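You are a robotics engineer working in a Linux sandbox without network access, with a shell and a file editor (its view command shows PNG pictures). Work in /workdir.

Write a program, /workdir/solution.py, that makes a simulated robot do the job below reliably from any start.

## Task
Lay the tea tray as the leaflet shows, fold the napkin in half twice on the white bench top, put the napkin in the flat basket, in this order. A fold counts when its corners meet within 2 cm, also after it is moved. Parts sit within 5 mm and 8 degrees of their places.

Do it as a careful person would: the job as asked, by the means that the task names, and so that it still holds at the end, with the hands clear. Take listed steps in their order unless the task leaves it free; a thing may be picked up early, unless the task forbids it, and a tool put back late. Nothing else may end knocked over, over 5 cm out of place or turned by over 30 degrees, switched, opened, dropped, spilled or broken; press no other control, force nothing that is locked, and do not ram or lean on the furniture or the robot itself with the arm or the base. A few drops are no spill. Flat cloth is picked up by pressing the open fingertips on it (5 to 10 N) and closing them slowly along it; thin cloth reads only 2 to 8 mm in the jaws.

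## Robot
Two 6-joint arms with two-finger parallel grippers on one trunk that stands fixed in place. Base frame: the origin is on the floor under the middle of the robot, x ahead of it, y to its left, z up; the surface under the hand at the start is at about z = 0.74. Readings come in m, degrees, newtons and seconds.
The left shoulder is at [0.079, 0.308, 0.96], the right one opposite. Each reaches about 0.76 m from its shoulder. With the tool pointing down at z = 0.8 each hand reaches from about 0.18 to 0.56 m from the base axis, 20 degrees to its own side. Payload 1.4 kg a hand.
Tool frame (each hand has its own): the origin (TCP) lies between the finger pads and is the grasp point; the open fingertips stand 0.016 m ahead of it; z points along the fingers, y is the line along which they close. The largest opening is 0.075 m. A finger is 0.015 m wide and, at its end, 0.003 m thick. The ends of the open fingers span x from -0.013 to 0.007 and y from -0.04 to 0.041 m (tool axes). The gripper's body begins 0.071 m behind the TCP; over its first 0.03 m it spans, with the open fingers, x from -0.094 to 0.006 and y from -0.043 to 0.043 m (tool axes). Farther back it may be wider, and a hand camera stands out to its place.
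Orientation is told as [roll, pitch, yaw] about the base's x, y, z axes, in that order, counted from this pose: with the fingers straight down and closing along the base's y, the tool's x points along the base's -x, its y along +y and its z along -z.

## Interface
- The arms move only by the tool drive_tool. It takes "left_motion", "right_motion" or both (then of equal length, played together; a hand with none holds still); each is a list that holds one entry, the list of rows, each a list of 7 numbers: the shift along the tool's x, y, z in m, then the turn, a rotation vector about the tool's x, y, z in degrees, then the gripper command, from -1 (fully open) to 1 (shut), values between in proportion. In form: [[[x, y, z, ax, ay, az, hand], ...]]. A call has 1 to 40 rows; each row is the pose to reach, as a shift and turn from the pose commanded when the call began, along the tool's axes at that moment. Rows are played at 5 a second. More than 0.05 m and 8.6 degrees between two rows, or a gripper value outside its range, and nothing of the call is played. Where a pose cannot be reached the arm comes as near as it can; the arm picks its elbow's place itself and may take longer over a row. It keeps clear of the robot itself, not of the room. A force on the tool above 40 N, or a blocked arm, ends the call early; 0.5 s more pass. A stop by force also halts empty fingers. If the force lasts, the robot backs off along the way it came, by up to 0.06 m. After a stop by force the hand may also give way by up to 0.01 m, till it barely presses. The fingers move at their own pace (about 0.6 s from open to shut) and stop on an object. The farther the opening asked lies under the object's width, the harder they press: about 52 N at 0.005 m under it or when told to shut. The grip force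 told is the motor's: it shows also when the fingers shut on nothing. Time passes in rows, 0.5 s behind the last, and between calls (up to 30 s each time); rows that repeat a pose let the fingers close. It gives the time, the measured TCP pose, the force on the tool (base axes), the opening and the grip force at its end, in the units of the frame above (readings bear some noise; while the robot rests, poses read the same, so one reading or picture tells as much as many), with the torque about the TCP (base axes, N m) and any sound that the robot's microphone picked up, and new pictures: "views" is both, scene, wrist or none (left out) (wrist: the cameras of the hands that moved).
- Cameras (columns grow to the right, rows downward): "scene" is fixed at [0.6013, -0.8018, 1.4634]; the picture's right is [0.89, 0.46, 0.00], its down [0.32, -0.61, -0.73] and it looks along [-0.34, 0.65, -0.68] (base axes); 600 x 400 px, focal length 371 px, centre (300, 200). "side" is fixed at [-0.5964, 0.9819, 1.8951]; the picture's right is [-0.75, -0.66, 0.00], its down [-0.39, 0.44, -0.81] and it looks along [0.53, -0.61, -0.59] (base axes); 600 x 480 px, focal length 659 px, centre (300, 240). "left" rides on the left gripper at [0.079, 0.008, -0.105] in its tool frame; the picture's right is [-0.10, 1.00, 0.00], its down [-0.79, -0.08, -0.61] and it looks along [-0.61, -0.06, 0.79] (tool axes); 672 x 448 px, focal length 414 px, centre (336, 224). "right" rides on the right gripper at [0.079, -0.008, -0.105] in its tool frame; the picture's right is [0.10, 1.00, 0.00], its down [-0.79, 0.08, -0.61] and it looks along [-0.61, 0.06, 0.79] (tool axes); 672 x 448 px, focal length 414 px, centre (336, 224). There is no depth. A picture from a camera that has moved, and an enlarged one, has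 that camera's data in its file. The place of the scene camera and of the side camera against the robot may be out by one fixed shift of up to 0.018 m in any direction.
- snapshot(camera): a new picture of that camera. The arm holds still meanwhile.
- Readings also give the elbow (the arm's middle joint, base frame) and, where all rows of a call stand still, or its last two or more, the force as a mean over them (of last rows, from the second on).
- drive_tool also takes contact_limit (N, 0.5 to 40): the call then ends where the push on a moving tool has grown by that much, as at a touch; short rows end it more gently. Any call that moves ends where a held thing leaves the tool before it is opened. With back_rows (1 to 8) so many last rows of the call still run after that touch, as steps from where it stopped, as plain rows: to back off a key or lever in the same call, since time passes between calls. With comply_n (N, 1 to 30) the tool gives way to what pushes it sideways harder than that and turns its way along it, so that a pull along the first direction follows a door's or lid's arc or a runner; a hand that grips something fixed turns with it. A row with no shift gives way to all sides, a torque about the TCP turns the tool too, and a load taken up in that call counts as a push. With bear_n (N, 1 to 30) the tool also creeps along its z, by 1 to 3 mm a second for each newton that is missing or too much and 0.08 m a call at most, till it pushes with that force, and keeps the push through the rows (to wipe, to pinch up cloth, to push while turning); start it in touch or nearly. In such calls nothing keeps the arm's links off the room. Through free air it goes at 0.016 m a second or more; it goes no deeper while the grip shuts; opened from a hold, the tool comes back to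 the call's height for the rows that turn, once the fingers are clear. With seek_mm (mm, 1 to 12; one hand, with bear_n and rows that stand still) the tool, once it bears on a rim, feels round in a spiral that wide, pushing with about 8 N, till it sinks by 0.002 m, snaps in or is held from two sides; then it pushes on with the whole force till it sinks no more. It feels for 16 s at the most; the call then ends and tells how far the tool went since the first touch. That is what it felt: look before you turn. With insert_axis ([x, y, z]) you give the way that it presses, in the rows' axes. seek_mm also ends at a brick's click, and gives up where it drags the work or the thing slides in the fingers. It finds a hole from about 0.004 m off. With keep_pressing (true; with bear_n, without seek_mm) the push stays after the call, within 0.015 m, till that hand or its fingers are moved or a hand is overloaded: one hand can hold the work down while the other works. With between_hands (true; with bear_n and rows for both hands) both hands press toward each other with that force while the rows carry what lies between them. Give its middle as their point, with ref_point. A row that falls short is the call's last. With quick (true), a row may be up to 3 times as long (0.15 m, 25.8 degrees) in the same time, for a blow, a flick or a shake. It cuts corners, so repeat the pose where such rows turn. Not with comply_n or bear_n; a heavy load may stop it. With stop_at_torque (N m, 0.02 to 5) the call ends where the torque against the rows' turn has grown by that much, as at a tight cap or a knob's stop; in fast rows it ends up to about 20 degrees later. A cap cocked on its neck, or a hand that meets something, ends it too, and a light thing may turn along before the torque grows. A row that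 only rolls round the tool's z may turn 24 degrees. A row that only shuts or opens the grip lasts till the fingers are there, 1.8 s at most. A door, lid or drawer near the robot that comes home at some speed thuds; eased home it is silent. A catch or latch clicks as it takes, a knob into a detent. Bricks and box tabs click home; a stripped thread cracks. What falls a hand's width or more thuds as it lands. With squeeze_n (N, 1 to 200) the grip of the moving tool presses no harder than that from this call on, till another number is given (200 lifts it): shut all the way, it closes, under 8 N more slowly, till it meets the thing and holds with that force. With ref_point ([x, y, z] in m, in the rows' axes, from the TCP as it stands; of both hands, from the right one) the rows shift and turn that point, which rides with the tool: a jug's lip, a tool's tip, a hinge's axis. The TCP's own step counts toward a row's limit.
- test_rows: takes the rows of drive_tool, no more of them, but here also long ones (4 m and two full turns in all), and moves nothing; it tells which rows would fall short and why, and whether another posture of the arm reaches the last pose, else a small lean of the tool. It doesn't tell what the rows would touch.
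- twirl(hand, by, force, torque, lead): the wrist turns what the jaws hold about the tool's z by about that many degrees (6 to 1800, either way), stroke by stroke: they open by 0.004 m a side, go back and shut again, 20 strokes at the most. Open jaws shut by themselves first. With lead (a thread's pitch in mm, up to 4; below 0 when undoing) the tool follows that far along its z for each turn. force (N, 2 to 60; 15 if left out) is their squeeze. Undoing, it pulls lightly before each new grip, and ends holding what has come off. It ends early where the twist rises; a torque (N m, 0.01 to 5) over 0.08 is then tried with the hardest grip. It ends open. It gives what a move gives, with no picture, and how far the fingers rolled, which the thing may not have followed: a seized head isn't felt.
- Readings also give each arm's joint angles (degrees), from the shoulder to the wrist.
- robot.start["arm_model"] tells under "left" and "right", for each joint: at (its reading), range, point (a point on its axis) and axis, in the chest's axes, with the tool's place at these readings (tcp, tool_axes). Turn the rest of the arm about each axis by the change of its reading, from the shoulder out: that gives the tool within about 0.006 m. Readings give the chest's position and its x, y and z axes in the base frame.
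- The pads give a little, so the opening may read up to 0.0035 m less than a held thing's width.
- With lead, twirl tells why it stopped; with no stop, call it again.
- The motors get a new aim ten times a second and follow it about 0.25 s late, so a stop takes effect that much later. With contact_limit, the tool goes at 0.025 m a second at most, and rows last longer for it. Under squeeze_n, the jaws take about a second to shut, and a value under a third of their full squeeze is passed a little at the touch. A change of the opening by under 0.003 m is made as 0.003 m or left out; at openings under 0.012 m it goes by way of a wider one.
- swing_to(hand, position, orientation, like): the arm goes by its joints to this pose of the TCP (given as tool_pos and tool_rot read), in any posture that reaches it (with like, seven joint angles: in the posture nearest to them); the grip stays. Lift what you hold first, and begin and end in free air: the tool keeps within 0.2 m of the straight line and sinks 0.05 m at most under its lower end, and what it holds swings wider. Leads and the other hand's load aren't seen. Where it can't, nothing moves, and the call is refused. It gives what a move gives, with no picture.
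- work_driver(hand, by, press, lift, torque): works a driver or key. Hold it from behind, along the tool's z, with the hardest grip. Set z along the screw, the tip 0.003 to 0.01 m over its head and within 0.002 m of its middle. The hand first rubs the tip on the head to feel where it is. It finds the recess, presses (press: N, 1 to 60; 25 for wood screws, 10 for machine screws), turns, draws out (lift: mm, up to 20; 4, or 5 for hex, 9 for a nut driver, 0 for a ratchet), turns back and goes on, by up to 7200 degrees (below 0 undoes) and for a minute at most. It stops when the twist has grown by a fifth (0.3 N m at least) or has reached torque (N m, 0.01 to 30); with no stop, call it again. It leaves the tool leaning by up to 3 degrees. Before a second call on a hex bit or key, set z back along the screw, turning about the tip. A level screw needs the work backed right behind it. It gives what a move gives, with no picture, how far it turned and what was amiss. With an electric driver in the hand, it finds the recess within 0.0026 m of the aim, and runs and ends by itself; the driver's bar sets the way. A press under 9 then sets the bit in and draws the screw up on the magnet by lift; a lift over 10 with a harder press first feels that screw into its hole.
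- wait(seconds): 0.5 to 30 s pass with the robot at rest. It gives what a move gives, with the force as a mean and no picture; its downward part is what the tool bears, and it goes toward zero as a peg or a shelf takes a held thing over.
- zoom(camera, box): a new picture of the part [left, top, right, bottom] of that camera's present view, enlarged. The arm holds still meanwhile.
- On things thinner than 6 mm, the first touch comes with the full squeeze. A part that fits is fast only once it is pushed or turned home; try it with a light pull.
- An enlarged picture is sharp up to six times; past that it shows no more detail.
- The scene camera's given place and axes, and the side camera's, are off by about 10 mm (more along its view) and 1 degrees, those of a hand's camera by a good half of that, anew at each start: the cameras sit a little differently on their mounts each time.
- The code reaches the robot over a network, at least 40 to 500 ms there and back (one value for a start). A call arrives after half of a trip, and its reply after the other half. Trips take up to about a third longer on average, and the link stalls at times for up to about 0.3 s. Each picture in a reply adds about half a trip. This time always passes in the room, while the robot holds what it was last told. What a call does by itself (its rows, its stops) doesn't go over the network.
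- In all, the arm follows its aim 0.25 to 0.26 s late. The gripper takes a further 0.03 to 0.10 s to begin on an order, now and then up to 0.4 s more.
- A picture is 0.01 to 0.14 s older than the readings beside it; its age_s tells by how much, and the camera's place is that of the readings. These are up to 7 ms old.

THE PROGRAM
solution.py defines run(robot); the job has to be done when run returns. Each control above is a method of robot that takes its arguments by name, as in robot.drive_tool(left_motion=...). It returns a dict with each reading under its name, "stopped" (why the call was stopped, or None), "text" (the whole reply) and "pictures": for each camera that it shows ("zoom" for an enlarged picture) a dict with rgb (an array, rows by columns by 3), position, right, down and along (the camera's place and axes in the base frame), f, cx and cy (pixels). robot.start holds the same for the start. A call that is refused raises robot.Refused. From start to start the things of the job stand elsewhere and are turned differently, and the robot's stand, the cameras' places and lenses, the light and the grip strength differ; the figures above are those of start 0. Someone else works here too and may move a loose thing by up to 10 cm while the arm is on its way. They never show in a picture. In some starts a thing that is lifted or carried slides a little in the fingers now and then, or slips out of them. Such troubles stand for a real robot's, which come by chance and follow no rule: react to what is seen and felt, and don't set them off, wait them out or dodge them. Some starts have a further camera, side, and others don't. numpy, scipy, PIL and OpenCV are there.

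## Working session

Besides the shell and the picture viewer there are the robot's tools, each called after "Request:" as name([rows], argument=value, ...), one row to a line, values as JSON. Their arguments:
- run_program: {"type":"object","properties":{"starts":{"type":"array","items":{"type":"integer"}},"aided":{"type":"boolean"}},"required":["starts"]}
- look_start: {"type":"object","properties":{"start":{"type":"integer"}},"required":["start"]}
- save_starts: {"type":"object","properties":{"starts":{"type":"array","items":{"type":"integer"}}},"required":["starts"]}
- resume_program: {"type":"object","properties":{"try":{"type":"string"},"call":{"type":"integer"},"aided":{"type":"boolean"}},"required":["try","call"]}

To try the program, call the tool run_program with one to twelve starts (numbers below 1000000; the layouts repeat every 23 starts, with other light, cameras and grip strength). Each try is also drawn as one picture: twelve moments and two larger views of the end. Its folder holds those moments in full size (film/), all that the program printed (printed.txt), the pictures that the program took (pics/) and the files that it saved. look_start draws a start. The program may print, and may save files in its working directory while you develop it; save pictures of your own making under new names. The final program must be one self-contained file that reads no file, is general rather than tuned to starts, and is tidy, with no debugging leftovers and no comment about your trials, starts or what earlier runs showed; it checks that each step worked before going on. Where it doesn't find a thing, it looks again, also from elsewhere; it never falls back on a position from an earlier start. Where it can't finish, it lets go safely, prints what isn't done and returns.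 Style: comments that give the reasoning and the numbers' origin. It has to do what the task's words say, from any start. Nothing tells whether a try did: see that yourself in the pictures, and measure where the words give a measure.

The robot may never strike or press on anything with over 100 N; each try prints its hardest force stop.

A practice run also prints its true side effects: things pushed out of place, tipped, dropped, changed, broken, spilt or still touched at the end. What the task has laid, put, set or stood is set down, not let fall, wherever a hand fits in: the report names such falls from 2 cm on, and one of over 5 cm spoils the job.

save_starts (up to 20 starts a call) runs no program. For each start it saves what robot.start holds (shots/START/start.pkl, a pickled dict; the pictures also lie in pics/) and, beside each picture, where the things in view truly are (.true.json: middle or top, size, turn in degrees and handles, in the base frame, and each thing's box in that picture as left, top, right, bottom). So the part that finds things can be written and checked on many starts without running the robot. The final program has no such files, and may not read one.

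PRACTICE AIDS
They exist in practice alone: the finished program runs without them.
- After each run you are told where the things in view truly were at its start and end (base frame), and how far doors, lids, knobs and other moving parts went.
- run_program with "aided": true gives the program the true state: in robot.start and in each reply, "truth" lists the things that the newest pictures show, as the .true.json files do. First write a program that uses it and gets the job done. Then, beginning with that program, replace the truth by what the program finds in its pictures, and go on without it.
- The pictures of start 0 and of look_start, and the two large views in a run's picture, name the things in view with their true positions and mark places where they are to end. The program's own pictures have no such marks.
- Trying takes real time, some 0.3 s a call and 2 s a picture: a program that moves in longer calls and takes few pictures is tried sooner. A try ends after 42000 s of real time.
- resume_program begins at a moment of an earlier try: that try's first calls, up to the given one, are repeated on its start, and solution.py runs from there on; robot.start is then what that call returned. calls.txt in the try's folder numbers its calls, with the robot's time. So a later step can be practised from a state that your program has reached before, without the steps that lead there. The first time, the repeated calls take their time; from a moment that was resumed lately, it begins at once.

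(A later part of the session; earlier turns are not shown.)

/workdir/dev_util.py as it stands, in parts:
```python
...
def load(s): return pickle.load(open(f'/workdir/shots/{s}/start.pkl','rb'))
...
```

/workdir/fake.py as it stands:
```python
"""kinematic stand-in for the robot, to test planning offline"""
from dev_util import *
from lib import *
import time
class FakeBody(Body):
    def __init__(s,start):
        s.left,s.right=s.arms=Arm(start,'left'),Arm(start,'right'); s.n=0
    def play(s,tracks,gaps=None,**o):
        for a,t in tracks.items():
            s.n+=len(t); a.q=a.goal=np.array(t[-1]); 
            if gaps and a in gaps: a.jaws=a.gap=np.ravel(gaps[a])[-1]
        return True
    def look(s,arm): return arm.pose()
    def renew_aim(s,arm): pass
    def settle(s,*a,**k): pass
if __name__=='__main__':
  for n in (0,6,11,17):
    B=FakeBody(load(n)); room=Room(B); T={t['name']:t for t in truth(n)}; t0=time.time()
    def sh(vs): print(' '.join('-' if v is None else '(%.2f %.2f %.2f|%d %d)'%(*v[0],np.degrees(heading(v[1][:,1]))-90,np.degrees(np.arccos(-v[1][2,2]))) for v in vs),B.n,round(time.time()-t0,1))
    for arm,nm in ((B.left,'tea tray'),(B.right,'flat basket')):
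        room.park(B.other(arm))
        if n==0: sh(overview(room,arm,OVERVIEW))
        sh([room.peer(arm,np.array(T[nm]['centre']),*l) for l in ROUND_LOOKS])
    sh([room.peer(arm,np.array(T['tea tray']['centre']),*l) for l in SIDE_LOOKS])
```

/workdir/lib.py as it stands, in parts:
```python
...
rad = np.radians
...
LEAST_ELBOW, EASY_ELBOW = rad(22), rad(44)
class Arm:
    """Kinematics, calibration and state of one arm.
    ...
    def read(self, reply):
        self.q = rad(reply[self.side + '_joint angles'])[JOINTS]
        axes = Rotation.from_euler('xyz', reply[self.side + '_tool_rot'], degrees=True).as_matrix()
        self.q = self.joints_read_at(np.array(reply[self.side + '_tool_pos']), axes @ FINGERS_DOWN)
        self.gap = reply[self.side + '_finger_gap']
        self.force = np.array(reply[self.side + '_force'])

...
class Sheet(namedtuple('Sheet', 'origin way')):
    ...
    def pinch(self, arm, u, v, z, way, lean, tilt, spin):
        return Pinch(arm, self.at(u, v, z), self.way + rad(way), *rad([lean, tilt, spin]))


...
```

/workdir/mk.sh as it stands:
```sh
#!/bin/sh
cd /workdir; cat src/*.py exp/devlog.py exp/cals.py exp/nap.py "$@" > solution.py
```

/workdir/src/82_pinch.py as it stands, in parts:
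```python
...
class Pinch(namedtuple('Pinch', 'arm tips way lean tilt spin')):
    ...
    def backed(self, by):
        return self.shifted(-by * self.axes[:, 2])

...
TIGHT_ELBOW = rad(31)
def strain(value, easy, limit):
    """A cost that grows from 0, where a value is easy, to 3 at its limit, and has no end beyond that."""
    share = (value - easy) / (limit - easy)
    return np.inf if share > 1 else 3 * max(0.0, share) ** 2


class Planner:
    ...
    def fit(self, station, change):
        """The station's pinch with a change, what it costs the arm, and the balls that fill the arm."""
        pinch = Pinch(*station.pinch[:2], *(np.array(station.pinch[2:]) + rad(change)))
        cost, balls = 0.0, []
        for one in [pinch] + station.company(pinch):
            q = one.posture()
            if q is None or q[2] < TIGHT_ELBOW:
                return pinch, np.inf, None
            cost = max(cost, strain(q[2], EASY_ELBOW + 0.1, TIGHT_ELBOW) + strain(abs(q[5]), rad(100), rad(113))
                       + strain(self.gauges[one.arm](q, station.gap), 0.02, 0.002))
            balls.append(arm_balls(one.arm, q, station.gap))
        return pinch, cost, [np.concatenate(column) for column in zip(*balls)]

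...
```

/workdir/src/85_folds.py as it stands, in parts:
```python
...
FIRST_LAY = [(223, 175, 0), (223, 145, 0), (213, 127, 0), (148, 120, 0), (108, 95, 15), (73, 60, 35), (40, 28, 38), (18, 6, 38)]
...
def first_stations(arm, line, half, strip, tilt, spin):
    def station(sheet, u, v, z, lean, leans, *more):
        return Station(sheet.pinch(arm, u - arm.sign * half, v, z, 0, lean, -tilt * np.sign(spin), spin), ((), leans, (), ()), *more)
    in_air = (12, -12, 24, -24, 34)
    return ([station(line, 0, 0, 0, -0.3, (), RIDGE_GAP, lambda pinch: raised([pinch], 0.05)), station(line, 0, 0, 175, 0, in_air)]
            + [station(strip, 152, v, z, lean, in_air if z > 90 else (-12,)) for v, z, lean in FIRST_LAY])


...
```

```bash
cd /workdir && python3 -c "
from fake import *
a=Arm(load(0),'right'); print(np.degrees(a.low).round(),np.degrees(a.high).round())" && python3 - <<'E'
p='/workdir/src/82_pinch.py'; s=open(p).read()
s=s.replace("""            cost = max(cost, strain(q[2], EASY_ELBOW + 0.1, TIGHT_ELBOW) + strain(abs(q[5]), rad(100), rad(113))
""","""            play = np.minimum(q - one.arm.low, one.arm.high - q).min()
            cost = max(cost, strain(q[2], EASY_ELBOW + 0.1, TIGHT_ELBOW) + strain(play, rad(12), rad(1))
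""")
open(p,'w').write(s)
p='/workdir/src/85_folds.py'; s=open(p).read()
s=s.replace("""            + [station(strip, 152, v, z, lean, in_air if z > 90 else (-12,)) for v, z, lean in FIRST_LAY])""",
"""            + [station(strip, 152, v, z, lean, in_air if z > 90 else (-12,)) for v, z, lean in FIRST_LAY[:-1]]
            + [station(strip, 152, *FIRST_LAY[-1], (-12,), 0.016, lambda pinch: [pinch.backed(0.05)])])""")
open(p,'w').write(s)
E
./mk.sh exp/probe.py exp/zb.py; T=560 ./dr.sh 100,101,102,103,104,106,107,108,109,111,112 0,2,6,8,11,14,15,18,19,20,21
```

```text
[-146.  -86.   22.  -86.    4. -116.] [170. 116. 172.  86. 176. 116.]
100 SHEET [0.28 0.1  0.74] 8 14.0 | SHEET [0.32 0.08 0.74] 24 7.0 |  rows 811 apart 0.009 16s
101 SHEET [ 0.28 -0.01  0.74] 8 19.2 | SHEET [ 0.32 -0.1   0.74] 24 24.4 |  rows 756 apart 0.006 19s
102 SHEET [0.28 0.12 0.74] 8 15.3 | SHEET [0.3  0.05 0.74] 24 10.4 |  rows 799 apart 0.014 10s
103 SHEET [0.3  0.08 0.74] 24 16.2 | SHEET [0.32 0.09 0.74] 24 8.1 |  rows 815 apart 0.015 21s
104 SHEET [0.3  0.07 0.74] 8 11.9 | SHEET [ 0.3  -0.05  0.74] 40 17.7 |  rows 776 apart 0.009 20s
106 SHEET [0.3  0.09 0.74] 0 15.7 | SHEET [ 0.32 -0.05  0.74] 40 17.7 |  rows 768 apart 0.013 9s
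107 SHEET [0.3  0.07 0.74] 40 29.9 | SHEET [0.32 0.1  0.74] 24 11.6 |  rows 809 apart 0.011 13s
108 SHEET [0.3  0.09 0.74] 0 17.6 | SHEET [0.3  0.   0.74] 24 13.1 |  rows 755 apart 0.013 9s
109 SHEET [ 0.3  -0.04  0.74] 16 15.8 | SHEET [ 0.3  -0.08  0.74] 16 18.5 |  rows 762 apart 0.007 23s
111 SHEET [0.3  0.08 0.74] 8 12.3 | SHEET [0.3  0.05 0.74] 16 9.6 |  rows 755 apart 0.014 13s
112 SHEET [ 0.3  -0.04  0.74] 16 17.3 | SHEET [ 0.32 -0.1   0.74] 24 23.4 |  rows 762 apart 0.012 20s
0 SHEET [ 0.32 -0.03  0.74] 8 31.1 | SHEET [ 0.3  -0.05  0.74] 32 18.7 |  rows 779 apart 0.001 22s
2 SHEET [0.28 0.13 0.74] 16 16.5 | SHEET [0.32 0.06 0.74] 24 7.7 |  rows 822 apart 0.013 21s
6 GAVE UP there is no room on the bench to fold the napkin in ['run2478', 'run2496', 'first_fold2198', 'strip_spot2186', 'best_sheet2145'] |  rows 23 apart 0.404 2s
8 SHEET [0.3  0.08 0.74] 16 15.2 | SHEET [0.32 0.07 0.74] 24 5.0 |  rows 816 apart 0.015 18s
11 SHEET [0.28 0.12 0.74] 8 12.6 | SHEET [0.32 0.09 0.74] 24 11.1 |  rows 807 apart 0.015 18s
14 SHEET [0.3  0.09 0.74] 0 15.0 | SHEET [ 0.32 -0.01  0.74] 32 18.4 |  rows 763 apart 0.011 10s
15 SHEET [0.3  0.07 0.74] 40 28.7 | SHEET [0.32 0.09 0.74] 24 15.9 |  rows 807 apart 0.014 16s
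18 SHEET [ 0.3  -0.02  0.74] 16 15.7 | SHEET [ 0.32 -0.11  0.74] 32 17.6 |  rows 765 apart 0.015 21s
19 SHEET [0.3  0.08 0.74] 8 12.1 | SHEET [0.3  0.04 0.74] 16 10.0 |  rows 754 apart 0.011 13s
20 SHEET [ 0.3  -0.04  0.74] 16 16.7 | SHEET [ 0.3  -0.09  0.74] 16 23.2 |  rows 756 apart 0.015 21s
21 SHEET [0.3  0.1  0.74] 0 20.4 | SHEET [ 0.3  -0.04  0.74] 32 13.5 |  rows 757 apart 0.008 11s
```

```bash
cd /workdir && sed -i "s/^USE=\[\]/USE='100 101 102 103 104 106 107 108 109 111 112 21'.split()/" exp/zb.py && ./mk.sh exp/probe.py exp/zb.py
```

```text
(no output)
```

Request:
run_program(starts=[100,101,102,103,104,106,107,108,109,111,112,21], aided=true)

```text
start 100: the program ran to its end; ended at 120 s after 46 calls; force stops 0; side effects: tea napkin is still touched; picture: runs/038_start100/film.png
truly, at the start (base frame, m): tea tray middle [0.321, 0.421, 0.748], turned -77.0 degrees; clay teapot middle [0.54, 0.249, 0.773], turned 10.0 degrees; tea tin middle [0.62, 0.45, 0.774], turned -54.0 degrees; small cup middle [0.296, 0.226, 0.768], turned -7.0 degrees; small cup middle [0.508, -0.215, 0.768], turned -23.0 degrees; small cup middle [0.513, -0.429, 0.768], turned -31.0 degrees; tea strainer middle [0.602, -0.327, 0.758], turned 117.0 degrees; teapot lid middle [0.499, -0.301, 0.753], turned -85.0 degrees; napkin middle [0.384, -0.001, 0.74], its own corners [[0.229, 0.158, 0.742], [0.226, -0.145, 0.741], [0.53, -0.153, 0.741], [0.532, 0.149, 0.741]], 100% lying open; white bench top top [0.528, 0.0, 0.74], turned -90.0 degrees; napkin basket top [0.299, -0.322, 0.744], turned -93.0 degrees; flat basket middle [0.299, -0.322, 0.754], turned -93.0 degrees
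truly, at the end (base frame, m): tea tray middle [0.321, 0.421, 0.748], turned -77.0 degrees; clay teapot middle [0.54, 0.249, 0.773], turned 10.0 degrees; tea tin middle [0.62, 0.45, 0.774], turned -54.0 degrees; small cup middle [0.296, 0.226, 0.768], turned -7.0 degrees; small cup middle [0.508, -0.215, 0.768], turned -23.0 degrees; small cup middle [0.513, -0.429, 0.768], turned -31.0 degrees; tea strainer middle [0.602, -0.327, 0.758], turned 117.0 degrees; teapot lid middle [0.499, -0.301, 0.753], turned -85.0 degrees; napkin middle [0.387, -0.044, 0.742], its own corners [[0.452, 0.114, 0.741], [0.465, -0.186, 0.741], [0.466, -0.188, 0.742], [0.448, 0.11, 0.742]], 52% lying open; white bench top top [0.528, 0.0, 0.74], turned -90.0 degrees; napkin basket top [0.299, -0.322, 0.744], turned -93.0 degrees; flat basket middle [0.299, -0.322, 0.754], turned -93.0 degrees

start 101: the program ran to its end; ended at 113 s after 47 calls; force stops 0; side effects: tea napkin is still touched; picture: runs/038_start101/film.png
truly, at the start (base frame, m): tea tray middle [0.347, 0.134, 0.748], turned -180.0 degrees; clay teapot middle [0.567, 0.177, 0.773], turned 82.0 degrees; tea tin middle [0.476, 0.33, 0.774], turned -168.0 degrees; small cup middle [0.585, 0.003, 0.768], turned -136.0 degrees; small cup middle [0.543, -0.553, 0.768], turned 179.0 degrees; small cup middle [0.573, -0.633, 0.768], turned -79.0 degrees; tea strainer middle [0.587, -0.145, 0.758], turned 49.0 degrees; teapot lid middle [0.605, -0.311, 0.753], turned -73.0 degrees; napkin middle [0.384, -0.151, 0.74], its own corners [[0.229, 0.008, 0.742], [0.226, -0.295, 0.741], [0.53, -0.303, 0.741], [0.532, -0.001, 0.741]], 100% lying open; white bench top top [0.528, -0.15, 0.74],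 turned -90.0 degrees; napkin basket top [0.306, -0.435, 0.744], turned -92.0 degrees; flat basket middle [0.306, -0.435, 0.754], turned -92.0 degrees
truly, at the end (base frame, m): tea tray middle [0.347, 0.134, 0.748], turned -180.0 degrees; clay teapot middle [0.567, 0.177, 0.773], turned 82.0 degrees; tea tin middle [0.476, 0.33, 0.774], turned -168.0 degrees; small cup middle [0.585, 0.003, 0.768], turned -136.0 degrees; small cup middle [0.543, -0.553, 0.768], turned 179.0 degrees; small cup middle [0.573, -0.633, 0.768], turned -79.0 degrees; tea strainer middle [0.587, -0.145, 0.758], turned 49.0 degrees; teapot lid middle [0.605, -0.311, 0.753], turned -73.0 degrees; napkin middle [0.385, -0.15, 0.742], its own corners [[0.435, 0.014, 0.741], [0.475, -0.285, 0.741], [0.477, -0.286, 0.742], [0.428, 0.011, 0.742]], 53% lying open; white bench top top [0.528, -0.15, 0.74], turned -90.0 degrees; napkin basket top [0.306, -0.435, 0.744], turned -92.0 degrees; flat basket middle [0.306, -0.435, 0.754], turned -92.0 degrees

start 102: the program ran to its end; ended at 129 s after 51 calls; force stops 0; side effects: tea napkin is still touched; picture: runs/038_start102/film.png
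truly, at the start (base frame, m): tea tray middle [0.298, 0.346, 0.748], turned -91.0 degrees; clay teapot middle [0.528, 0.232, 0.773], turned -14.0 degrees; tea tin middle [0.709, 0.344, 0.774], turned 104.0 degrees; small cup middle [0.481, 0.455, 0.768], turned 46.0 degrees; small cup middle [0.549, -0.198, 0.768], turned 107.0 degrees; small cup middle [0.663, -0.268, 0.768], turned 169.0 degrees; tea strainer middle [0.456, -0.194, 0.758], turned 5.0 degrees; teapot lid middle [0.569, -0.456, 0.753], turned -9.0 degrees; napkin middle [0.384, -0.001, 0.74], its own corners [[0.229, 0.158, 0.742], [0.226, -0.145, 0.741], [0.53, -0.153, 0.741], [0.532, 0.149, 0.741]], 100% lying open; white bench top top [0.528, 0.0, 0.74], turned -90.0 degrees; napkin basket top [0.29, -0.309, 0.744], turned -86.0 degrees; flat basket middle [0.29, -0.309, 0.754], turned -86.0 degrees
truly, at the end (base frame, m): tea tray middle [0.298, 0.346, 0.748], turned -91.0 degrees; clay teapot middle [0.528, 0.232, 0.773], turned -14.0 degrees; tea tin middle [0.709, 0.344, 0.774], turned 104.0 degrees; small cup middle [0.481, 0.455, 0.768], turned 46.0 degrees; small cup middle [0.549, -0.198, 0.768], turned 107.0 degrees; small cup middle [0.663, -0.268, 0.768], turned 169.0 degrees; tea strainer middle [0.456, -0.194, 0.758], turned 5.0 degrees; teapot lid middle [0.569, -0.456, 0.753], turned -9.0 degrees; napkin middle [0.385, -0.003, 0.742], its own corners [[0.437, 0.16, 0.741], [0.471, -0.139, 0.741], [0.475, -0.142, 0.742], [0.433, 0.156, 0.742]], 53% lying open; white bench top top [0.528, 0.0, 0.74], turned -90.0 degrees; napkin basket top [0.29, -0.309, 0.744], turned -86.0 degrees; flat basket middle [0.29, -0.309, 0.754], turned -86.0 degrees; leaflet middle [0.723, 0.001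, 0.873], turned -90.0 degrees

start 103: the program ran to its end; ended at 132 s after 49 calls; force stops 0; side effects: tea napkin is still touched; picture: runs/038_start103/film.png
truly, at the start (base frame, m): tea tray middle [0.373, 0.486, 0.748], turned 86.0 degrees; clay teapot middle [0.55, 0.246, 0.773], turned -9.0 degrees; tea tin middle [0.592, 0.383, 0.774], turned -148.0 degrees; small cup middle [0.625, 0.484, 0.768], turned -12.0 degrees; small cup middle [0.697, -0.273, 0.768], turned 96.0 degrees; small cup middle [0.554, -0.358, 0.768], turned 58.0 degrees; tea strainer middle [0.546, -0.449, 0.758], turned 82.0 degrees; teapot lid middle [0.456, -0.282, 0.753], turned -28.0 degrees; napkin middle [0.384, -0.001, 0.74], its own corners [[0.229, 0.158, 0.742], [0.226, -0.145, 0.741], [0.53, -0.153, 0.741], [0.532, 0.149, 0.741]], 100% lying open; white bench top top [0.528, 0.0, 0.74], turned -90.0 degrees; napkin basket top [0.283, -0.289, 0.744], turned -91.0 degrees; flat basket middle [0.283, -0.289, 0.754], turned -91.0 degrees
truly, at the end (base frame, m): tea tray middle [0.373, 0.486, 0.748], turned 86.0 degrees; clay teapot middle [0.55, 0.246, 0.773], turned -9.0 degrees; tea tin middle [0.592, 0.383, 0.774], turned -148.0 degrees; small cup middle [0.625, 0.484, 0.768], turned -12.0 degrees; small cup middle [0.697, -0.273, 0.768], turned 96.0 degrees; small cup middle [0.554, -0.358, 0.768], turned 58.0 degrees; tea strainer middle [0.546, -0.449, 0.758], turned 82.0 degrees; teapot lid middle [0.456, -0.282, 0.753], turned -28.0 degrees; napkin middle [0.439, -0.022, 0.742], its own corners [[0.459, 0.147, 0.741], [0.554, -0.137, 0.741], [0.556, -0.138, 0.742], [0.449, 0.144, 0.741]], 54% lying open; white bench top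 top [0.528, 0.0, 0.74], turned -90.0 degrees; napkin basket top [0.283, -0.289, 0.744], turned -91.0 degrees; flat basket middle [0.283, -0.289, 0.754], turned -91.0 degrees; leaflet middle [0.745, 0.088, 0.873], turned -92.0 degrees

start 104: the program ran to its end; ended at 162 s after 70 calls; force stops 0; side effects: tea napkin is still touched; picture: runs/038_start104/film.png
truly, at the start (base frame, m): tea tray middle [0.365, 0.238, 0.748], turned -81.0 degrees; clay teapot middle [0.57, 0.172, 0.773], turned 180.0 degrees; tea tin middle [0.597, 0.432, 0.774], turned -125.0 degrees; small cup middle [0.55, 0.331, 0.768], turned -114.0 degrees; small cup middle [0.576, -0.349, 0.768], turned -113.0 degrees; small cup middle [0.656, -0.444, 0.768], turned 93.0 degrees; tea strainer middle [0.517, -0.475, 0.758], turned -150.0 degrees; teapot lid middle [0.565, -0.259, 0.753], turned 2.0 degrees; napkin middle [0.369, -0.112, 0.74], its own corners [[0.206, 0.038, 0.742], [0.219, -0.264, 0.741], [0.523, -0.256, 0.741], [0.509, 0.046, 0.741]], 100% lying open; white bench top top [0.528, -0.1, 0.74], turned -90.0 degrees; napkin basket top [0.294, -0.393, 0.744], turned -85.0 degrees; flat basket middle [0.294, -0.393, 0.754], turned -85.0 degrees
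truly, at the end (base frame, m): tea tray middle [0.365, 0.238, 0.748], turned -81.0 degrees; clay teapot middle [0.57, 0.172, 0.773], turned 180.0 degrees; tea tin middle [0.597, 0.432, 0.774], turned -125.0 degrees; small cup middle [0.55, 0.331, 0.768], turned -114.0 degrees; small cup middle [0.576, -0.349, 0.768], turned -113.0 degrees; small cup middle [0.656, -0.444, 0.768], turned 93.0 degrees; tea strainer middle [0.517, -0.475, 0.758], turned -150.0 degrees; teapot lid middle [0.565, -0.259, 0.753], turned 2.0 degrees; napkin middle [0.421, -0.089, 0.769], its own corners [[0.475, 0.002, 0.839], [0.456, -0.016, 0.742], [0.457, -0.018, 0.741], [0.473, -0.004, 0.837]], 24% lying open; white bench top top [0.528, -0.1, 0.74], turned -90.0 degrees; napkin basket top [0.294, -0.393, 0.744], turned -85.0 degrees; flat basket middle [0.294, -0.393, 0.754], turned -85.0 degrees; leaflet middle [0.768, -0.122, 0.873], turned -90.0 degrees

start 106: the program ran to its end; ended at 106 s after 49 calls; force stops 0; side effects: tea napkin is still touched; picture: runs/038_start106/film.png
truly, at the start (base frame, m): tea tray middle [0.327, 0.254, 0.748], turned -98.0 degrees; clay teapot middle [0.534, 0.193, 0.773], turned -96.0 degrees; tea tin middle [0.606, 0.333, 0.774], turned -168.0 degrees; small cup middle [0.394, 0.486, 0.768], turned 21.0 degrees; small cup middle [0.506, -0.361, 0.768], turned -55.0 degrees; small cup middle [0.464, -0.528, 0.768], turned -45.0 degrees; tea strainer middle [0.67, -0.364, 0.758], turned -23.0 degrees; teapot lid middle [0.582, -0.125, 0.753], turned 14.0 degrees; napkin middle [0.363, -0.049, 0.74], its own corners [[0.215, 0.117, 0.742], [0.198, -0.185, 0.741], [0.501, -0.208, 0.741], [0.518, 0.094, 0.741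]], 100% lying open; white bench top top [0.528, -0.05, 0.74], turned -90.0 degrees; napkin basket top [0.325, -0.329, 0.744], turned -83.0 degrees; flat basket middle [0.325, -0.329, 0.754], turned -83.0 degrees
truly, at the end (base frame, m): tea tray middle [0.327, 0.254, 0.748], turned -98.0 degrees; clay teapot middle [0.534, 0.193, 0.773], turned -96.0 degrees; tea tin middle [0.606, 0.333, 0.774], turned -168.0 degrees; small cup middle [0.394, 0.486, 0.768], turned 21.0 degrees; small cup middle [0.506, -0.361, 0.768], turned -55.0 degrees; small cup middle [0.464, -0.528, 0.768], turned -45.0 degrees; tea strainer middle [0.67, -0.364, 0.758], turned -23.0 degrees; teapot lid middle [0.582, -0.125, 0.753], turned 14.0 degrees; napkin middle [0.386, -0.04, 0.742], its own corners [[0.47, 0.108, 0.741], [0.442, -0.191, 0.741], [0.446, -0.194, 0.742], [0.466, 0.105, 0.742]], 53% lying open; white bench top top [0.528, -0.05, 0.74], turned -90.0 degrees; napkin basket top [0.325, -0.329, 0.744], turned -83.0 degrees; flat basket middle [0.325, -0.329, 0.754], turned -83.0 degrees; leaflet middle [0.761, -0.023, 0.873], turned -88.0 degrees

start 107: the program ran to its end; ended at 217 s after 111 calls; force stops 0; side effects: none; picture: runs/038_start107/film.png
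truly, at the start (base frame, m): tea tray middle [0.349, 0.373, 0.748], turned -93.0 degrees; clay teapot middle [0.548, 0.276, 0.773], turned -7.0 degrees; tea tin middle [0.653, 0.472, 0.774], turned 126.0 degrees; small cup middle [0.346, 0.564, 0.768], turned 90.0 degrees; small cup middle [0.549, -0.23, 0.768], turned -78.0 degrees; small cup middle [0.615, -0.383, 0.768], turned 76.0 degrees; tea strainer middle [0.5, -0.408, 0.758], turned 124.0 degrees; teapot lid middle [0.671, -0.177, 0.753], turned -76.0 degrees; napkin middle [0.48, 0.044, 0.74], its own corners [[0.323, 0.2, 0.742], [0.324, -0.102, 0.741], [0.628, -0.106, 0.741], [0.627, 0.195, 0.741]], 100% lying open; white bench top top [0.578, 0.05, 0.74], turned -90.0 degrees; napkin basket top [0.351, -0.223, 0.744], turned -84.0 degrees; flat basket middle [0.351, -0.223, 0.754], turned -84.0 degrees
truly, at the end (base frame, m): tea tray middle [0.349, 0.373, 0.748], turned -93.0 degrees; clay teapot middle [0.548, 0.276, 0.773], turned -7.0 degrees; tea tin middle [0.653, 0.472, 0.774], turned 126.0 degrees; small cup middle [0.346, 0.564, 0.768], turned 90.0 degrees; small cup middle [0.549, -0.23, 0.768], turned -78.0 degrees; small cup middle [0.615, -0.383, 0.768], turned 76.0 degrees; tea strainer middle [0.5, -0.408, 0.758], turned 124.0 degrees; teapot lid middle [0.671, -0.177, 0.753], turned -76.0 degrees; napkin middle [0.351, -0.214, 0.749], its own corners [[0.419, -0.13, 0.745], [0.409, -0.131, 0.745], [0.399, -0.127, 0.745], [0.425, -0.165, 0.747]], 29% lying open; white bench top top [0.578, 0.05, 0.74], turned -90.0 degrees; napkin basket top [0.351, -0.223, 0.744], turned -84.0 degrees; flat basket middle [0.351, -0.223, 0.754], turned -84.0 degrees

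start 108: the program ran to its end; ended at 112 s after 47 calls; force stops 0; side effects: tea napkin is still touched; picture: runs/038_start108/film.png
truly, at the start (base frame, m): tea tray middle [0.301, 0.243, 0.748], turned -93.0 degrees; clay teapot middle [0.504, 0.232, 0.773], turned -14.0 degrees; tea tin middle [0.486, 0.484, 0.774], turned 78.0 degrees; small cup middle [0.471, 0.403, 0.768], turned 0.0 degrees; small cup middle [0.513, -0.262, 0.768], turned -95.0 degrees; small cup middle [0.579, -0.177, 0.768], turned 157.0 degrees; tea strainer middle [0.474, -0.385, 0.758], turned -111.0 degrees; teapot lid middle [0.582, -0.354, 0.753], turned 156.0 degrees; napkin middle [0.384, -0.051, 0.74], its own corners [[0.229, 0.108, 0.742], [0.226, -0.195, 0.741], [0.53, -0.203, 0.741], [0.532, 0.099, 0.741]], 100% lying open; white bench top top [0.528, -0.05, 0.74], turned -90.0 degrees; napkin basket top [0.287, -0.361, 0.744], turned -91.0 degrees; flat basket middle [0.287, -0.361, 0.754], turned -91.0 degrees
truly, at the end (base frame, m): tea tray middle [0.301, 0.243, 0.748], turned -93.0 degrees; clay teapot middle [0.504, 0.232, 0.773], turned -14.0 degrees; tea tin middle [0.486, 0.484, 0.774], turned 78.0 degrees; small cup middle [0.471, 0.403, 0.768], turned 0.0 degrees; small cup middle [0.513, -0.262, 0.768], turned -95.0 degrees; small cup middle [0.579, -0.177, 0.768], turned 157.0 degrees; tea strainer middle [0.474, -0.385, 0.758], turned -111.0 degrees; teapot lid middle [0.582, -0.354, 0.753], turned 156.0 degrees; napkin middle [0.39, -0.065, 0.742], its own corners [[0.469, 0.086, 0.741], [0.452, -0.213, 0.741], [0.456, -0.216, 0.742], [0.464, 0.083, 0.742]], 53% lying open; white bench top top [0.528, -0.05, 0.74],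 turned -90.0 degrees; napkin basket top [0.287, -0.361, 0.744], turned -91.0 degrees; flat basket middle [0.287, -0.361, 0.754], turned -91.0 degrees

start 109: the program ran to its end; ended at 154 s after 73 calls; force stops 0; side effects: tea napkin is still touched; picture: runs/038_start109/film.png
truly, at the start (base frame, m): tea tray middle [0.338, 0.159, 0.748], turned -89.0 degrees; clay teapot middle [0.54, 0.09, 0.773], turned -6.0 degrees; tea tin middle [0.569, 0.233, 0.774], turned 167.0 degrees; small cup middle [0.62, 0.362, 0.768], turned -169.0 degrees; small cup middle [0.561, -0.378, 0.768], turned 162.0 degrees; small cup middle [0.576, -0.536, 0.768], turned -111.0 degrees; tea strainer middle [0.627, -0.142, 0.758], turned 85.0 degrees; teapot lid middle [0.714, -0.371, 0.753], turned 5.0 degrees; napkin middle [0.385, -0.148, 0.74], its own corners [[0.231, 0.011, 0.742], [0.226, -0.291, 0.741], [0.53, -0.301, 0.741], [0.534, 0.001, 0.741]], 100% lying open; white bench top top [0.578, -0.15, 0.74], turned -90.0 degrees; napkin basket top [0.359, -0.46, 0.744], turned -91.0 degrees; flat basket middle [0.359, -0.46, 0.754], turned -91.0 degrees
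truly, at the end (base frame, m): tea tray middle [0.338, 0.159, 0.748], turned -89.0 degrees; clay teapot middle [0.54, 0.09, 0.773], turned -6.0 degrees; tea tin middle [0.569, 0.233, 0.774], turned 167.0 degrees; small cup middle [0.62, 0.362, 0.768], turned -169.0 degrees; small cup middle [0.561, -0.378, 0.768], turned 162.0 degrees; small cup middle [0.576, -0.536, 0.768], turned -111.0 degrees; tea strainer middle [0.627, -0.142, 0.758], turned 85.0 degrees; teapot lid middle [0.714, -0.371, 0.753], turned 5.0 degrees; napkin middle [0.408, -0.154, 0.769], its own corners [[0.46, -0.07, 0.833], [0.448, -0.071, 0.742], [0.448, -0.072, 0.741], [0.453, -0.076, 0.835]], 25% lying open; white bench top top [0.578, -0.15, 0.74], turned -90.0 degrees; napkin basket top [0.359, -0.46, 0.744], turned -91.0 degrees; flat basket middle [0.359, -0.46, 0.754], turned -91.0 degrees; leaflet middle [0.808, -0.103, 0.873], turned -91.0 degrees

start 111: the program ran to its end; ended at 229 s after 112 calls; force stops 0; side effects: none; picture: runs/038_start111/film.png
truly, at the start (base frame, m): tea tray middle [0.363, 0.283, 0.748], turned -90.0 degrees; clay teapot middle [0.565, 0.188, 0.773], turned 3.0 degrees; tea tin middle [0.764, 0.268, 0.774], turned -118.0 degrees; small cup middle [0.487, 0.484, 0.768], turned 100.0 degrees; small cup middle [0.535, -0.304, 0.768], turned -117.0 degrees; small cup middle [0.53, -0.396, 0.768], turned -152.0 degrees; tea strainer middle [0.714, -0.318, 0.758], turned -98.0 degrees; teapot lid middle [0.741, -0.41, 0.753], turned -84.0 degrees; napkin middle [0.45, -0.064, 0.74], its own corners [[0.304, 0.103, 0.742], [0.284, -0.198, 0.741], [0.587, -0.225, 0.741], [0.607, 0.077, 0.741]], 100% lying open; white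 bench top top [0.578, -0.05, 0.74], turned -90.0 degrees; napkin basket top [0.342, -0.336, 0.744], turned -84.0 degrees; flat basket middle [0.342, -0.336, 0.754], turned -84.0 degrees
truly, at the end (base frame, m): tea tray middle [0.363, 0.283, 0.748], turned -90.0 degrees; clay teapot middle [0.565, 0.188, 0.773], turned 3.0 degrees; tea tin middle [0.764, 0.268, 0.774], turned -118.0 degrees; small cup middle [0.487, 0.484, 0.768], turned 100.0 degrees; small cup middle [0.535, -0.304, 0.768], turned -117.0 degrees; small cup middle [0.53, -0.396, 0.768], turned -152.0 degrees; tea strainer middle [0.714, -0.318, 0.758], turned -98.0 degrees; teapot lid middle [0.741, -0.41, 0.753], turned -84.0 degrees; napkin middle [0.351, -0.37, 0.751], its own corners [[0.412, -0.281, 0.745], [0.428, -0.3, 0.745], [0.429, -0.309, 0.745], [0.408, -0.308, 0.748]], 27% lying open; white bench top top [0.578, -0.05, 0.74], turned -90.0 degrees; napkin basket top [0.342, -0.336, 0.744], turned -84.0 degrees; flat basket middle [0.342, -0.336, 0.754], turned -84.0 degrees

start 112: the program ran to its end; ended at 32 s after 15 calls; force stops 0; side effects: none; picture: runs/038_start112/film.png
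truly, at the start (base frame, m): tea tray middle [0.319, 0.146, 0.748], turned -95.0 degrees; clay teapot middle [0.534, 0.163, 0.773], turned 176.0 degrees; tea tin middle [0.436, 0.324, 0.774], turned -13.0 degrees; small cup middle [0.615, 0.332, 0.768], turned -129.0 degrees; small cup middle [0.578, -0.316, 0.768], turned 22.0 degrees; small cup middle [0.478, -0.533, 0.768], turned 161.0 degrees; tea strainer middle [0.479, -0.415, 0.758], turned -75.0 degrees; teapot lid middle [0.579, -0.586, 0.753], turned -72.0 degrees; napkin middle [0.457, -0.143, 0.74], its own corners [[0.295, 0.008, 0.742], [0.306, -0.293, 0.741], [0.608, -0.289, 0.741], [0.599, 0.012, 0.741]], 100% lying open; white bench top top [0.528, -0.15, 0.74], turned -90.0 degrees; napkin basket top [0.32, -0.442, 0.744], turned -91.0 degrees; flat basket middle [0.32, -0.442, 0.754], turned -91.0 degrees
truly, at the end (base frame, m): tea tray middle [0.319, 0.146, 0.748], turned -95.0 degrees; clay teapot middle [0.534, 0.163, 0.773], turned 176.0 degrees; tea tin middle [0.436, 0.324, 0.774], turned -13.0 degrees; small cup middle [0.615, 0.332, 0.768], turned -129.0 degrees; small cup middle [0.578, -0.316, 0.768], turned 22.0 degrees; small cup middle [0.478, -0.533, 0.768], turned 161.0 degrees; tea strainer middle [0.479, -0.415, 0.758], turned -75.0 degrees; teapot lid middle [0.579, -0.586, 0.753], turned -72.0 degrees; napkin middle [0.457, -0.143, 0.74], its own corners [[0.295, 0.008, 0.742], [0.306, -0.293, 0.741], [0.608, -0.289, 0.741], [0.599, 0.012, 0.741]], 100% lying open; white bench top top [0.528, -0.15, 0.74], turned -90.0 degrees; napkin basket top [0.32, -0.442, 0.744], turned -91.0 degrees; flat basket middle [0.32, -0.442, 0.754], turned -91.0 degrees; leaflet middle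 [0.739, -0.093, 0.873], turned -89.0 degrees

start 21: the program ran to its end; ended at 102 s after 43 calls; force stops 0; side effects: tea napkin is still touched; picture: runs/038_start21/film.png
truly, at the start (base frame, m): tea tray middle [0.368, 0.238, 0.748], turned -90.0 degrees; clay teapot middle [0.573, 0.18, 0.773], turned 1.0 degrees; tea tin middle [0.377, 0.45, 0.774], turned -75.0 degrees; small cup middle [0.547, 0.374, 0.768], turned 33.0 degrees; small cup middle [0.628, -0.204, 0.768], turned -59.0 degrees; small cup middle [0.593, -0.466, 0.768], turned -101.0 degrees; tea strainer middle [0.585, -0.317, 0.758], turned -25.0 degrees; teapot lid middle [0.368, -0.515, 0.753], turned -49.0 degrees; napkin middle [0.415, -0.046, 0.74], its own corners [[0.26, 0.112, 0.742], [0.257, -0.19, 0.741], [0.561, -0.198, 0.741], [0.563, 0.104, 0.741]], 100% lying open; white bench top top [0.578, -0.05, 0.74], turned -90.0 degrees; napkin basket top [0.366, -0.32, 0.744], turned -92.0 degrees; flat basket middle [0.366, -0.32, 0.754], turned -92.0 degrees; leaflet middle [0.754, 0.064, 0.873], turned -90.0 degrees
truly, at the end (base frame, m): tea tray middle [0.368, 0.238, 0.748], turned -90.0 degrees; clay teapot middle [0.573, 0.18, 0.773], turned 1.0 degrees; tea tin middle [0.377, 0.45, 0.774], turned -75.0 degrees; small cup middle [0.547, 0.374, 0.768], turned 33.0 degrees; small cup middle [0.628, -0.204, 0.768], turned -59.0 degrees; small cup middle [0.593, -0.466, 0.768], turned -101.0 degrees; tea strainer middle [0.585, -0.317, 0.758], turned -25.0 degrees; teapot lid middle [0.368, -0.515, 0.753], turned -49.0 degrees; napkin middle [0.384, -0.058, 0.742], its own corners [[0.458, 0.095, 0.741], [0.451, -0.204, 0.741], [0.454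, -0.208, 0.742], [0.453, 0.091, 0.742]], 51% lying open; white bench top top [0.578, -0.05, 0.74], turned -90.0 degrees; napkin basket top [0.366, -0.32, 0.744], turned -92.0 degrees; flat basket middle [0.366, -0.32, 0.754], turned -92.0 degrees; leaflet middle [0.754, 0.064, 0.873], turned -90.0 degrees
```

```bash
cd /workdir && for d in runs/038_start*; do echo == ${d##*start}; cut -c1-170 $d/trace.txt; done
```

```text
== 100
2 VARIANT 0 13
9 size [0.309,0.314]
9 flat [155,149,1] [148,-155,1] [-155,-152,2] [-147,151,1] 75.1 75.1 121
9 SHEET [0.28,0.102,0.74] 8 13.9
23 pinched [155,126,1] [149,-131,1] [-154,-129,2] [-148,126,1] 2.0 2.0 
29 laid [312,146,2] [309,144,1] [7,159,1] [10,153,2] 2.0 2.0 
36 size [0.156,0.309] off [5,16,0] -3
36 strip [300,145,2] [297,145,1] [-5,144,1] [-2,139,2] 75.1 74.9 
36 SHEET [0.32,0.081,0.74] 24 8.1
46 GAVE UP the right hand has not got hold of the napkin ['run2478', 'run2499', 'second_fold2320', 'take_end2260', 'take_crease2111', 'check_cloth2047']
== 101
2 VARIANT 8 13
9 size [0.31,0.309]
9 flat [151,152,1] [147,-152,1] [-156,-154,2] [-151,149,1] 75.0 75.0 121
9 SHEET [0.28,-0.01,0.74] 8 19.0
23 pinched [153,129,1] [148,-128,1] [-155,-128,2] [-149,125,1] 1.8 1.8 
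29 laid [300,157,2] [299,155,1] [-4,154,1] [-2,147,2] 1.8 1.8 
36 size [0.155,0.311] off [6,9,0] 0
36 strip [295,146,2] [294,143,1] [-9,145,1] [-7,138,2] 74.5 74.7 
36 SHEET [0.3,-0.096,0.74] 24 23.9
47 GAVE UP the right hand has not got hold of the napkin ['run2478', 'run2499', 'second_fold2320', 'take_end2260', 'take_crease2111', 'check_cloth2047']
== 102
2 VARIANT 16 13
11 size [0.313,0.316]
11 flat [148,153,1] [145,-151,1] [-158,-154,2] [-154,149,1] 75.0 75.0 122
11 SHEET [0.28,0.138,0.74] 8 15.6
22 pinched [148,132,1] [145,-125,1] [-158,-128,2] [-154,126,1] 1.8 2.1 
28 laid [304,153,2] [300,150,1] [-3,155,1] [1,149,2] 1.8 2.1 
37 size [0.153,0.315] off [4,13,0] -2
37 strip [295,151,2] [292,147,1] [-11,143,1] [-7,138,2] 75.0 75.0 
37 SHEET [0.3,0.055,0.74] 24 10.4
51 GAVE UP the right hand has not got hold of the napkin ['run2478', 'run2499', 'second_fold2320', 'take_end2260', 'take_crease2111', 'check_cloth2047']
== 103
2 VARIANT 0 22
9 size [0.309,0.315]
9 flat [155,149,1] [149,-155,1] [-154,-154,2] [-147,149,1] 74.9 74.9 122
9 SHEET [0.3,0.083,0.74] 24 16.2
23 pinched [155,126,1] [149,-131,1] [-154,-125,2] [-148,126,1] 2.0 2.0 
29 laid [310,148,2] [307,147,1] [3,155,1] [8,152,2] 2.0 2.0 
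36 size [0.156,0.306] off [7,16,0] -2
36 strip [297,141,2] [295,140,1] [-8,139,1] [-4,137,2] 74.9 74.9 
36 SHEET [0.32,0.09,0.74] 24 8.9
49 GAVE UP the right hand has not got hold of the napkin ['run2478', 'run2499', 'second_fold2320', 'take_end2260', 'take_crease2111', 'check_cloth2047']
== 104
2 VARIANT 8 22
9 size [0.316,0.313]
9 flat [151,153,1] [147,-151,1] [-155,-153,2] [-151,151,1] 75.1 75.1 123
9 SHEET [0.3,0.069,0.74] 8 11.9
23 pinched [159,126,1] [145,-130,1] [-158,-118,3] [-143,136,1] 2.0 1.6 
29 laid [305,150,2] [303,147,1] [0,153,1] [3,149,2] 2.0 1.6 
36 size [0.156,0.313] off [1,9,0] -1
36 strip [301,146,2] [299,143,1] [-3,144,1] [-1,141,2] 75.1 75.1 
36 SHEET [0.32,-0.033,0.74] 32 18.0
49 fin [299,144,2] [296,142,1] [7,164,41] [14,160,41] 75.1 2.0 
54 corner [299,144,2] [296,142,1] [7,165,42] [15,161,42] seen [9,162,38] off 4
61 hang [59,127,32] [55,130,39] [6,154,308] [10,147,307] 2.0 2.0 
64 over [-35,116,29] [-39,118,35] [-77,153,315] [-74,147,312] 2.0 2.0 
66 drawn [66,122,1] [64,122,2] [86,154,250] [90,148,248] 2.0 2.0 
68 apex [60,124,1] [58,124,2] [145,152,138] [149,145,136] 2.0 2.0 
70 GAVE UP the lower corner of the napkin is not to be seen ['run2478', 'run2499', 'second_fold2332', 'flat_corner1868']
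== 106
2 VARIANT 16 22
9 size [0.306,0.311]
9 flat [147,149,1] [141,-154,1] [-162,-154,2] [-155,150,1] 74.9 74.9 120
9 SHEET [0.3,0.107,0.74] 0 18.4
23 pinched [147,125,1] [143,-132,1] [-161,-131,2] [-155,121,1] 1.7 2.0 
29 laid [296,149,2] [294,145,1] [-9,151,1] [-5,146,2] 1.7 2.0 
36 size [0.307,0.153] off [0,11,0] -1
36 strip [293,144,2] [291,140,1] [-12,140,1] [-8,136,2] 74.9 74.6 
36 SHEET [0.32,-0.048,0.74] 40 18.6
49 GAVE UP the right hand has not got hold of the napkin ['run2478', 'run2499', 'second_fold2320', 'take_end2260', 'take_crease2111', 'check_cloth2047']
== 107
2 VARIANT 0 13
9 size [0.315,0.319]
9 flat [141,150,1] [138,-154,1] [-164,-155,2] [-160,149,1] 75.0 75.0 121
9 SHEET [0.3,0.056,0.74] 40 29.2
23 pinched [141,127,1] [138,-130,1] [-165,-132,2] [-160,123,1] 1.8 1.9 
29 laid [295,150,1] [292,152,1] [-10,156,1] [0,153,2] 1.8 1.9 
39 size [0.153,0.309] off [-2,8,0] -1
39 strip [295,150,1] [292,150,1] [-10,149,1] [-1,145,2] 75.0 75.0 
39 SHEET [0.32,0.098,0.74] 24 12.8
56 fin [288,147,1] [285,148,1] [-1,166,46] [8,160,46] 75.0 1.9 
61 corner [288,147,1] [285,148,1] [-1,166,45] [8,159,46] seen [1,161,44] off 3
66 hang [51,109,21] [38,125,31] [9,154,312] [15,144,309] 2.0 1.9 
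69 over [-37,122,25] [-56,134,35] [-81,155,310] [-75,144,309] 2.0 1.9 
71 drawn [41,119,1] [51,129,1] [83,154,248] [89,142,245] 2.0 1.9 
73 apex [39,124,1] [46,136,1] [148,153,149] [153,142,146] 2.0 1.9 
75 lower [39,124,1] [46,136,1] [55,153,96] [62,143,95] seen [50,134,0] off 8
77 down [-9,-9,-13] [-1,3,-13] [1,8,13] [9,-2,13] at [48,132,14] MAX 31 2.0 1.8 
80 low [-8,-8,-8] [-1,4,-8] [1,7,8] [8,-2,8] at [47,132,9] MAX 24 2.0 19.7 
83 done [-7,-12,-1] [0,0,-1] [-4,9,-1] [11,3,2] at [-3,150,2] MAX 23 15.7 19.7 
86 size [0.159,0.149]
87 packet [-5,-13,-1] [0,0,-1] [-5,8,-1] [10,5,2] at [-7,143,2] MAX 23 75.0 75.0 140
99 gripped [-11,-15,-1] [-4,-1,-1] [-5,10,-1] [20,6,2] at [-2,145,2] MAX 38 75.0 1.6 
102 entry [-11,14,-1] [-1,5,-1] [11,2,-1] [1,-22,2] at [96,227,2] MAX 38 75.0 1.6 
105 in [-12,14,-1] [-3,8,0] [7,8,-1] [8,-29,1] at [76,75,6] MAX 47 75.0 1.6 
108 basket [-13,13,-1] [-3,8,-1] [7,8,-1] [9,-28,2] at [76,76,6] MAX 46 75.0 74.7 
== 108
2 VARIANT 8 13
9 size [0.309,0.315]
9 flat [150,156,1] [148,-148,1] [-155,-151,2] [-152,152,1] 75.0 75.0 121
9 SHEET [0.3,0.09,0.74] 0 17.4
23 pinched [150,133,1] [148,-124,1] [-155,-129,2] [-151,126,1] 2.2 1.8 
29 laid [303,157,2] [301,153,1] [-2,157,1] [1,152,2] 2.2 1.8 
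36 size [0.306,0.153] off [5,13,0] -2
36 strip [294,153,2] [292,149,1] [-11,144,1] [-8,140,2] 74.6 75.0 
36 SHEET [0.3,0.004,0.74] 24 13.5
47 GAVE UP the right hand has not got hold of the napkin ['run2478', 'run2499', 'second_fold2320', 'take_end2260', 'take_crease2111', 'check_cloth2047']
== 109
2 VARIANT 16 13
9 size [0.305,0.312]
9 flat [148,153,1] [143,-151,1] [-159,-152,2] [-154,151,1] 74.9 74.9 119
9 SHEET [0.3,-0.05,0.74] 16 15.4
23 pinched [148,128,1] [144,-130,1] [-159,-130,2] [-153,124,1] 1.9 1.9 
29 laid [298,149,2] [298,147,1] [-5,158,1] [-2,150,2] 1.9 1.9 
38 size [0.155,0.306] off [3,9,0] -2
38 strip [290,150,2] [290,149,1] [-13,148,1] [-10,141,2] 74.9 74.9 
38 SHEET [0.3,-0.101,0.74] 32 20.1
51 fin [282,146,2] [282,145,1] [-2,173,44] [7,166,49] 74.9 1.9 
58 corner [282,146,2] [282,145,1] [-3,172,43] [5,166,48] seen [0,167,46] off 1
64 hang [55,127,28] [45,126,34] [12,155,304] [15,143,306] 1.9 1.9 
67 over [-30,125,30] [-43,130,37] [-75,157,310] [-73,147,311] 1.9 1.9 
69 drawn [58,137,1] [57,137,2] [88,156,243] [90,147,245] 1.9 1.9 
71 apex [55,142,1] [53,141,2] [149,152,123] [150,143,125] 1.9 1.9 
73 GAVE UP the lower corner of the napkin is not to be seen ['run2478', 'run2499', 'second_fold2332', 'flat_corner1868']
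== 111
2 VARIANT 0 22
9 size [0.308,0.314]
9 flat [150,154,1] [146,-150,1] [-156,-152,2] [-153,152,1] 74.9 74.9 121
9 SHEET [0.3,0.076,0.74] 8 12.5
24 pinched [151,130,1] [146,-127,1] [-157,-129,2] [-152,126,1] 2.4 1.9 
30 laid [303,151,2] [302,148,1] [-1,158,1] [1,152,2] 2.4 1.9 
37 size [0.155,0.309] off [1,13,0] -2
37 strip [297,151,2] [294,147,1] [-8,144,1] [-5,140,2] 74.9 74.9 
37 SHEET [0.3,0.026,0.74] 24 10.1
52 fin [290,147,2] [288,144,1] [2,163,44] [10,157,46] 74.9 1.9 
59 corner [290,147,2] [288,144,1] [2,163,44] [10,157,46] seen [3,160,40] off 5
66 hang [55,118,28] [31,128,34] [8,154,307] [12,143,308] 2.2 1.9 
69 over [-44,118,27] [-59,130,34] [-78,152,316] [-73,143,315] 2.2 1.9 
71 drawn [52,121,1] [46,124,2] [86,155,252] [90,146,251] 2.2 1.9 
73 apex [52,125,1] [44,127,2] [147,151,151] [152,142,150] 2.2 1.9 
75 lower [51,125,1] [44,127,2] [54,151,98] [59,142,97] seen [46,124,0] off 2
77 down [5,1,-15] [-3,3,-14] [-4,3,14] [2,-7,14] at [47,124,16] MAX 30 2.2 1.9 
80 low [5,1,-10] [-2,3,-9] [-4,2,9] [1,-6,9] at [46,124,11] MAX 21 2.2 19.7 
83 done [11,3,-1] [4,5,-1] [-18,-5,-1] [3,-2,3] at [-6,147,2] MAX 30 16.1 19.7 
86 size [0.159,0.16]
87 packet [11,4,-1] [4,5,-1] [-18,-7,-1] [3,-2,3] at [1,146,2] MAX 30 74.6 74.9 146
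100 gripped [10,4,-1] [4,5,0] [-19,-4,-1] [5,-4,1] at [4,148,2] MAX 30 74.6 9.6 
103 entry [4,-10,-1] [6,-4,0] [0,20,-1] [-10,-6,1] at [102,219,2] MAX 30 74.6 9.4 
106 in [9,-10,-1] [9,-1,-1] [-5,19,-1] [-12,-8,2] at [87,60,6] MAX 32 74.6 9.4 
109 basket [9,-10,-1] [9,-1,-1] [-5,19,-1] [-12,-7,2] at [85,26,6] MAX 32 74.6 74.6 
== 112
2 VARIANT 8 22
15 GAVE UP the napkin is not to be seen whole ['run2478', 'run2495', 'find_napkin1860']
== 21
2 VARIANT 16 22
9 size [0.31,0.311]
9 flat [149,149,1] [143,-155,1] [-159,-154,2] [-153,149,1] 75.0 75.0 121
9 SHEET [0.3,0.092,0.74] 0 18.9
20 pinched [149,128,1] [143,-129,1] [-160,-131,2] [-152,123,1] 2.0 1.8 
26 laid [299,154,2] [296,151,1] [-7,153,1] [-3,147,2] 2.0 1.8 
33 size [0.307,0.153] off [2,11,0] -1
33 strip [294,148,2] [291,145,1] [-12,143,1] [-6,138,2] 74.5 75.0 
33 SHEET [0.3,-0.044,0.74] 40 13.2
43 GAVE UP the right hand has not got hold of the napkin ['run2478', 'run2499', 'second_fold2320', 'take_end2260', 'take_crease2111', 'check_cloth2047']
```

```bash
cd /workdir && cat seq.py | head -30; python3 seq.py 4 0.6 038/104,107,109,111/over 038/104,107,109,111/drawn 038/104,107,109,111/apex
```

```text
import sys
from dev_util import *
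# seq.py cols scale tag run:start,...  all pictures of a tag ; optional slice a:b
cols=int(sys.argv[1]); sc=float(sys.argv[2]); ims=[];lab=[]
for spec in sys.argv[3:]:
    run,starts,tag,*sl=spec.split('/')
    for s in starts.split(','):
        L=loadlog(f'{run}_start{s}'); es=[e for e in L['log'] if e['r'].get('pictures') and e['tag']==tag]
        if sl: es=[es[int(i)] for i in sl[0].split(',') if -len(es)<=int(i)<len(es)]
        for e in es:
            im=pic(e)['rgb']
            if e['args'].get('camera') in('left','right'): im=im[::-1,::-1]
            ims.append(cv2.resize(im,(int(672*sc),int(448*sc)),interpolation=cv2.INTER_AREA)); lab.append(f"{s} {e['n']} {e['args'].get('camera','')[:1]}")
sheet(ims,cols,'v/a.png',lab)
```

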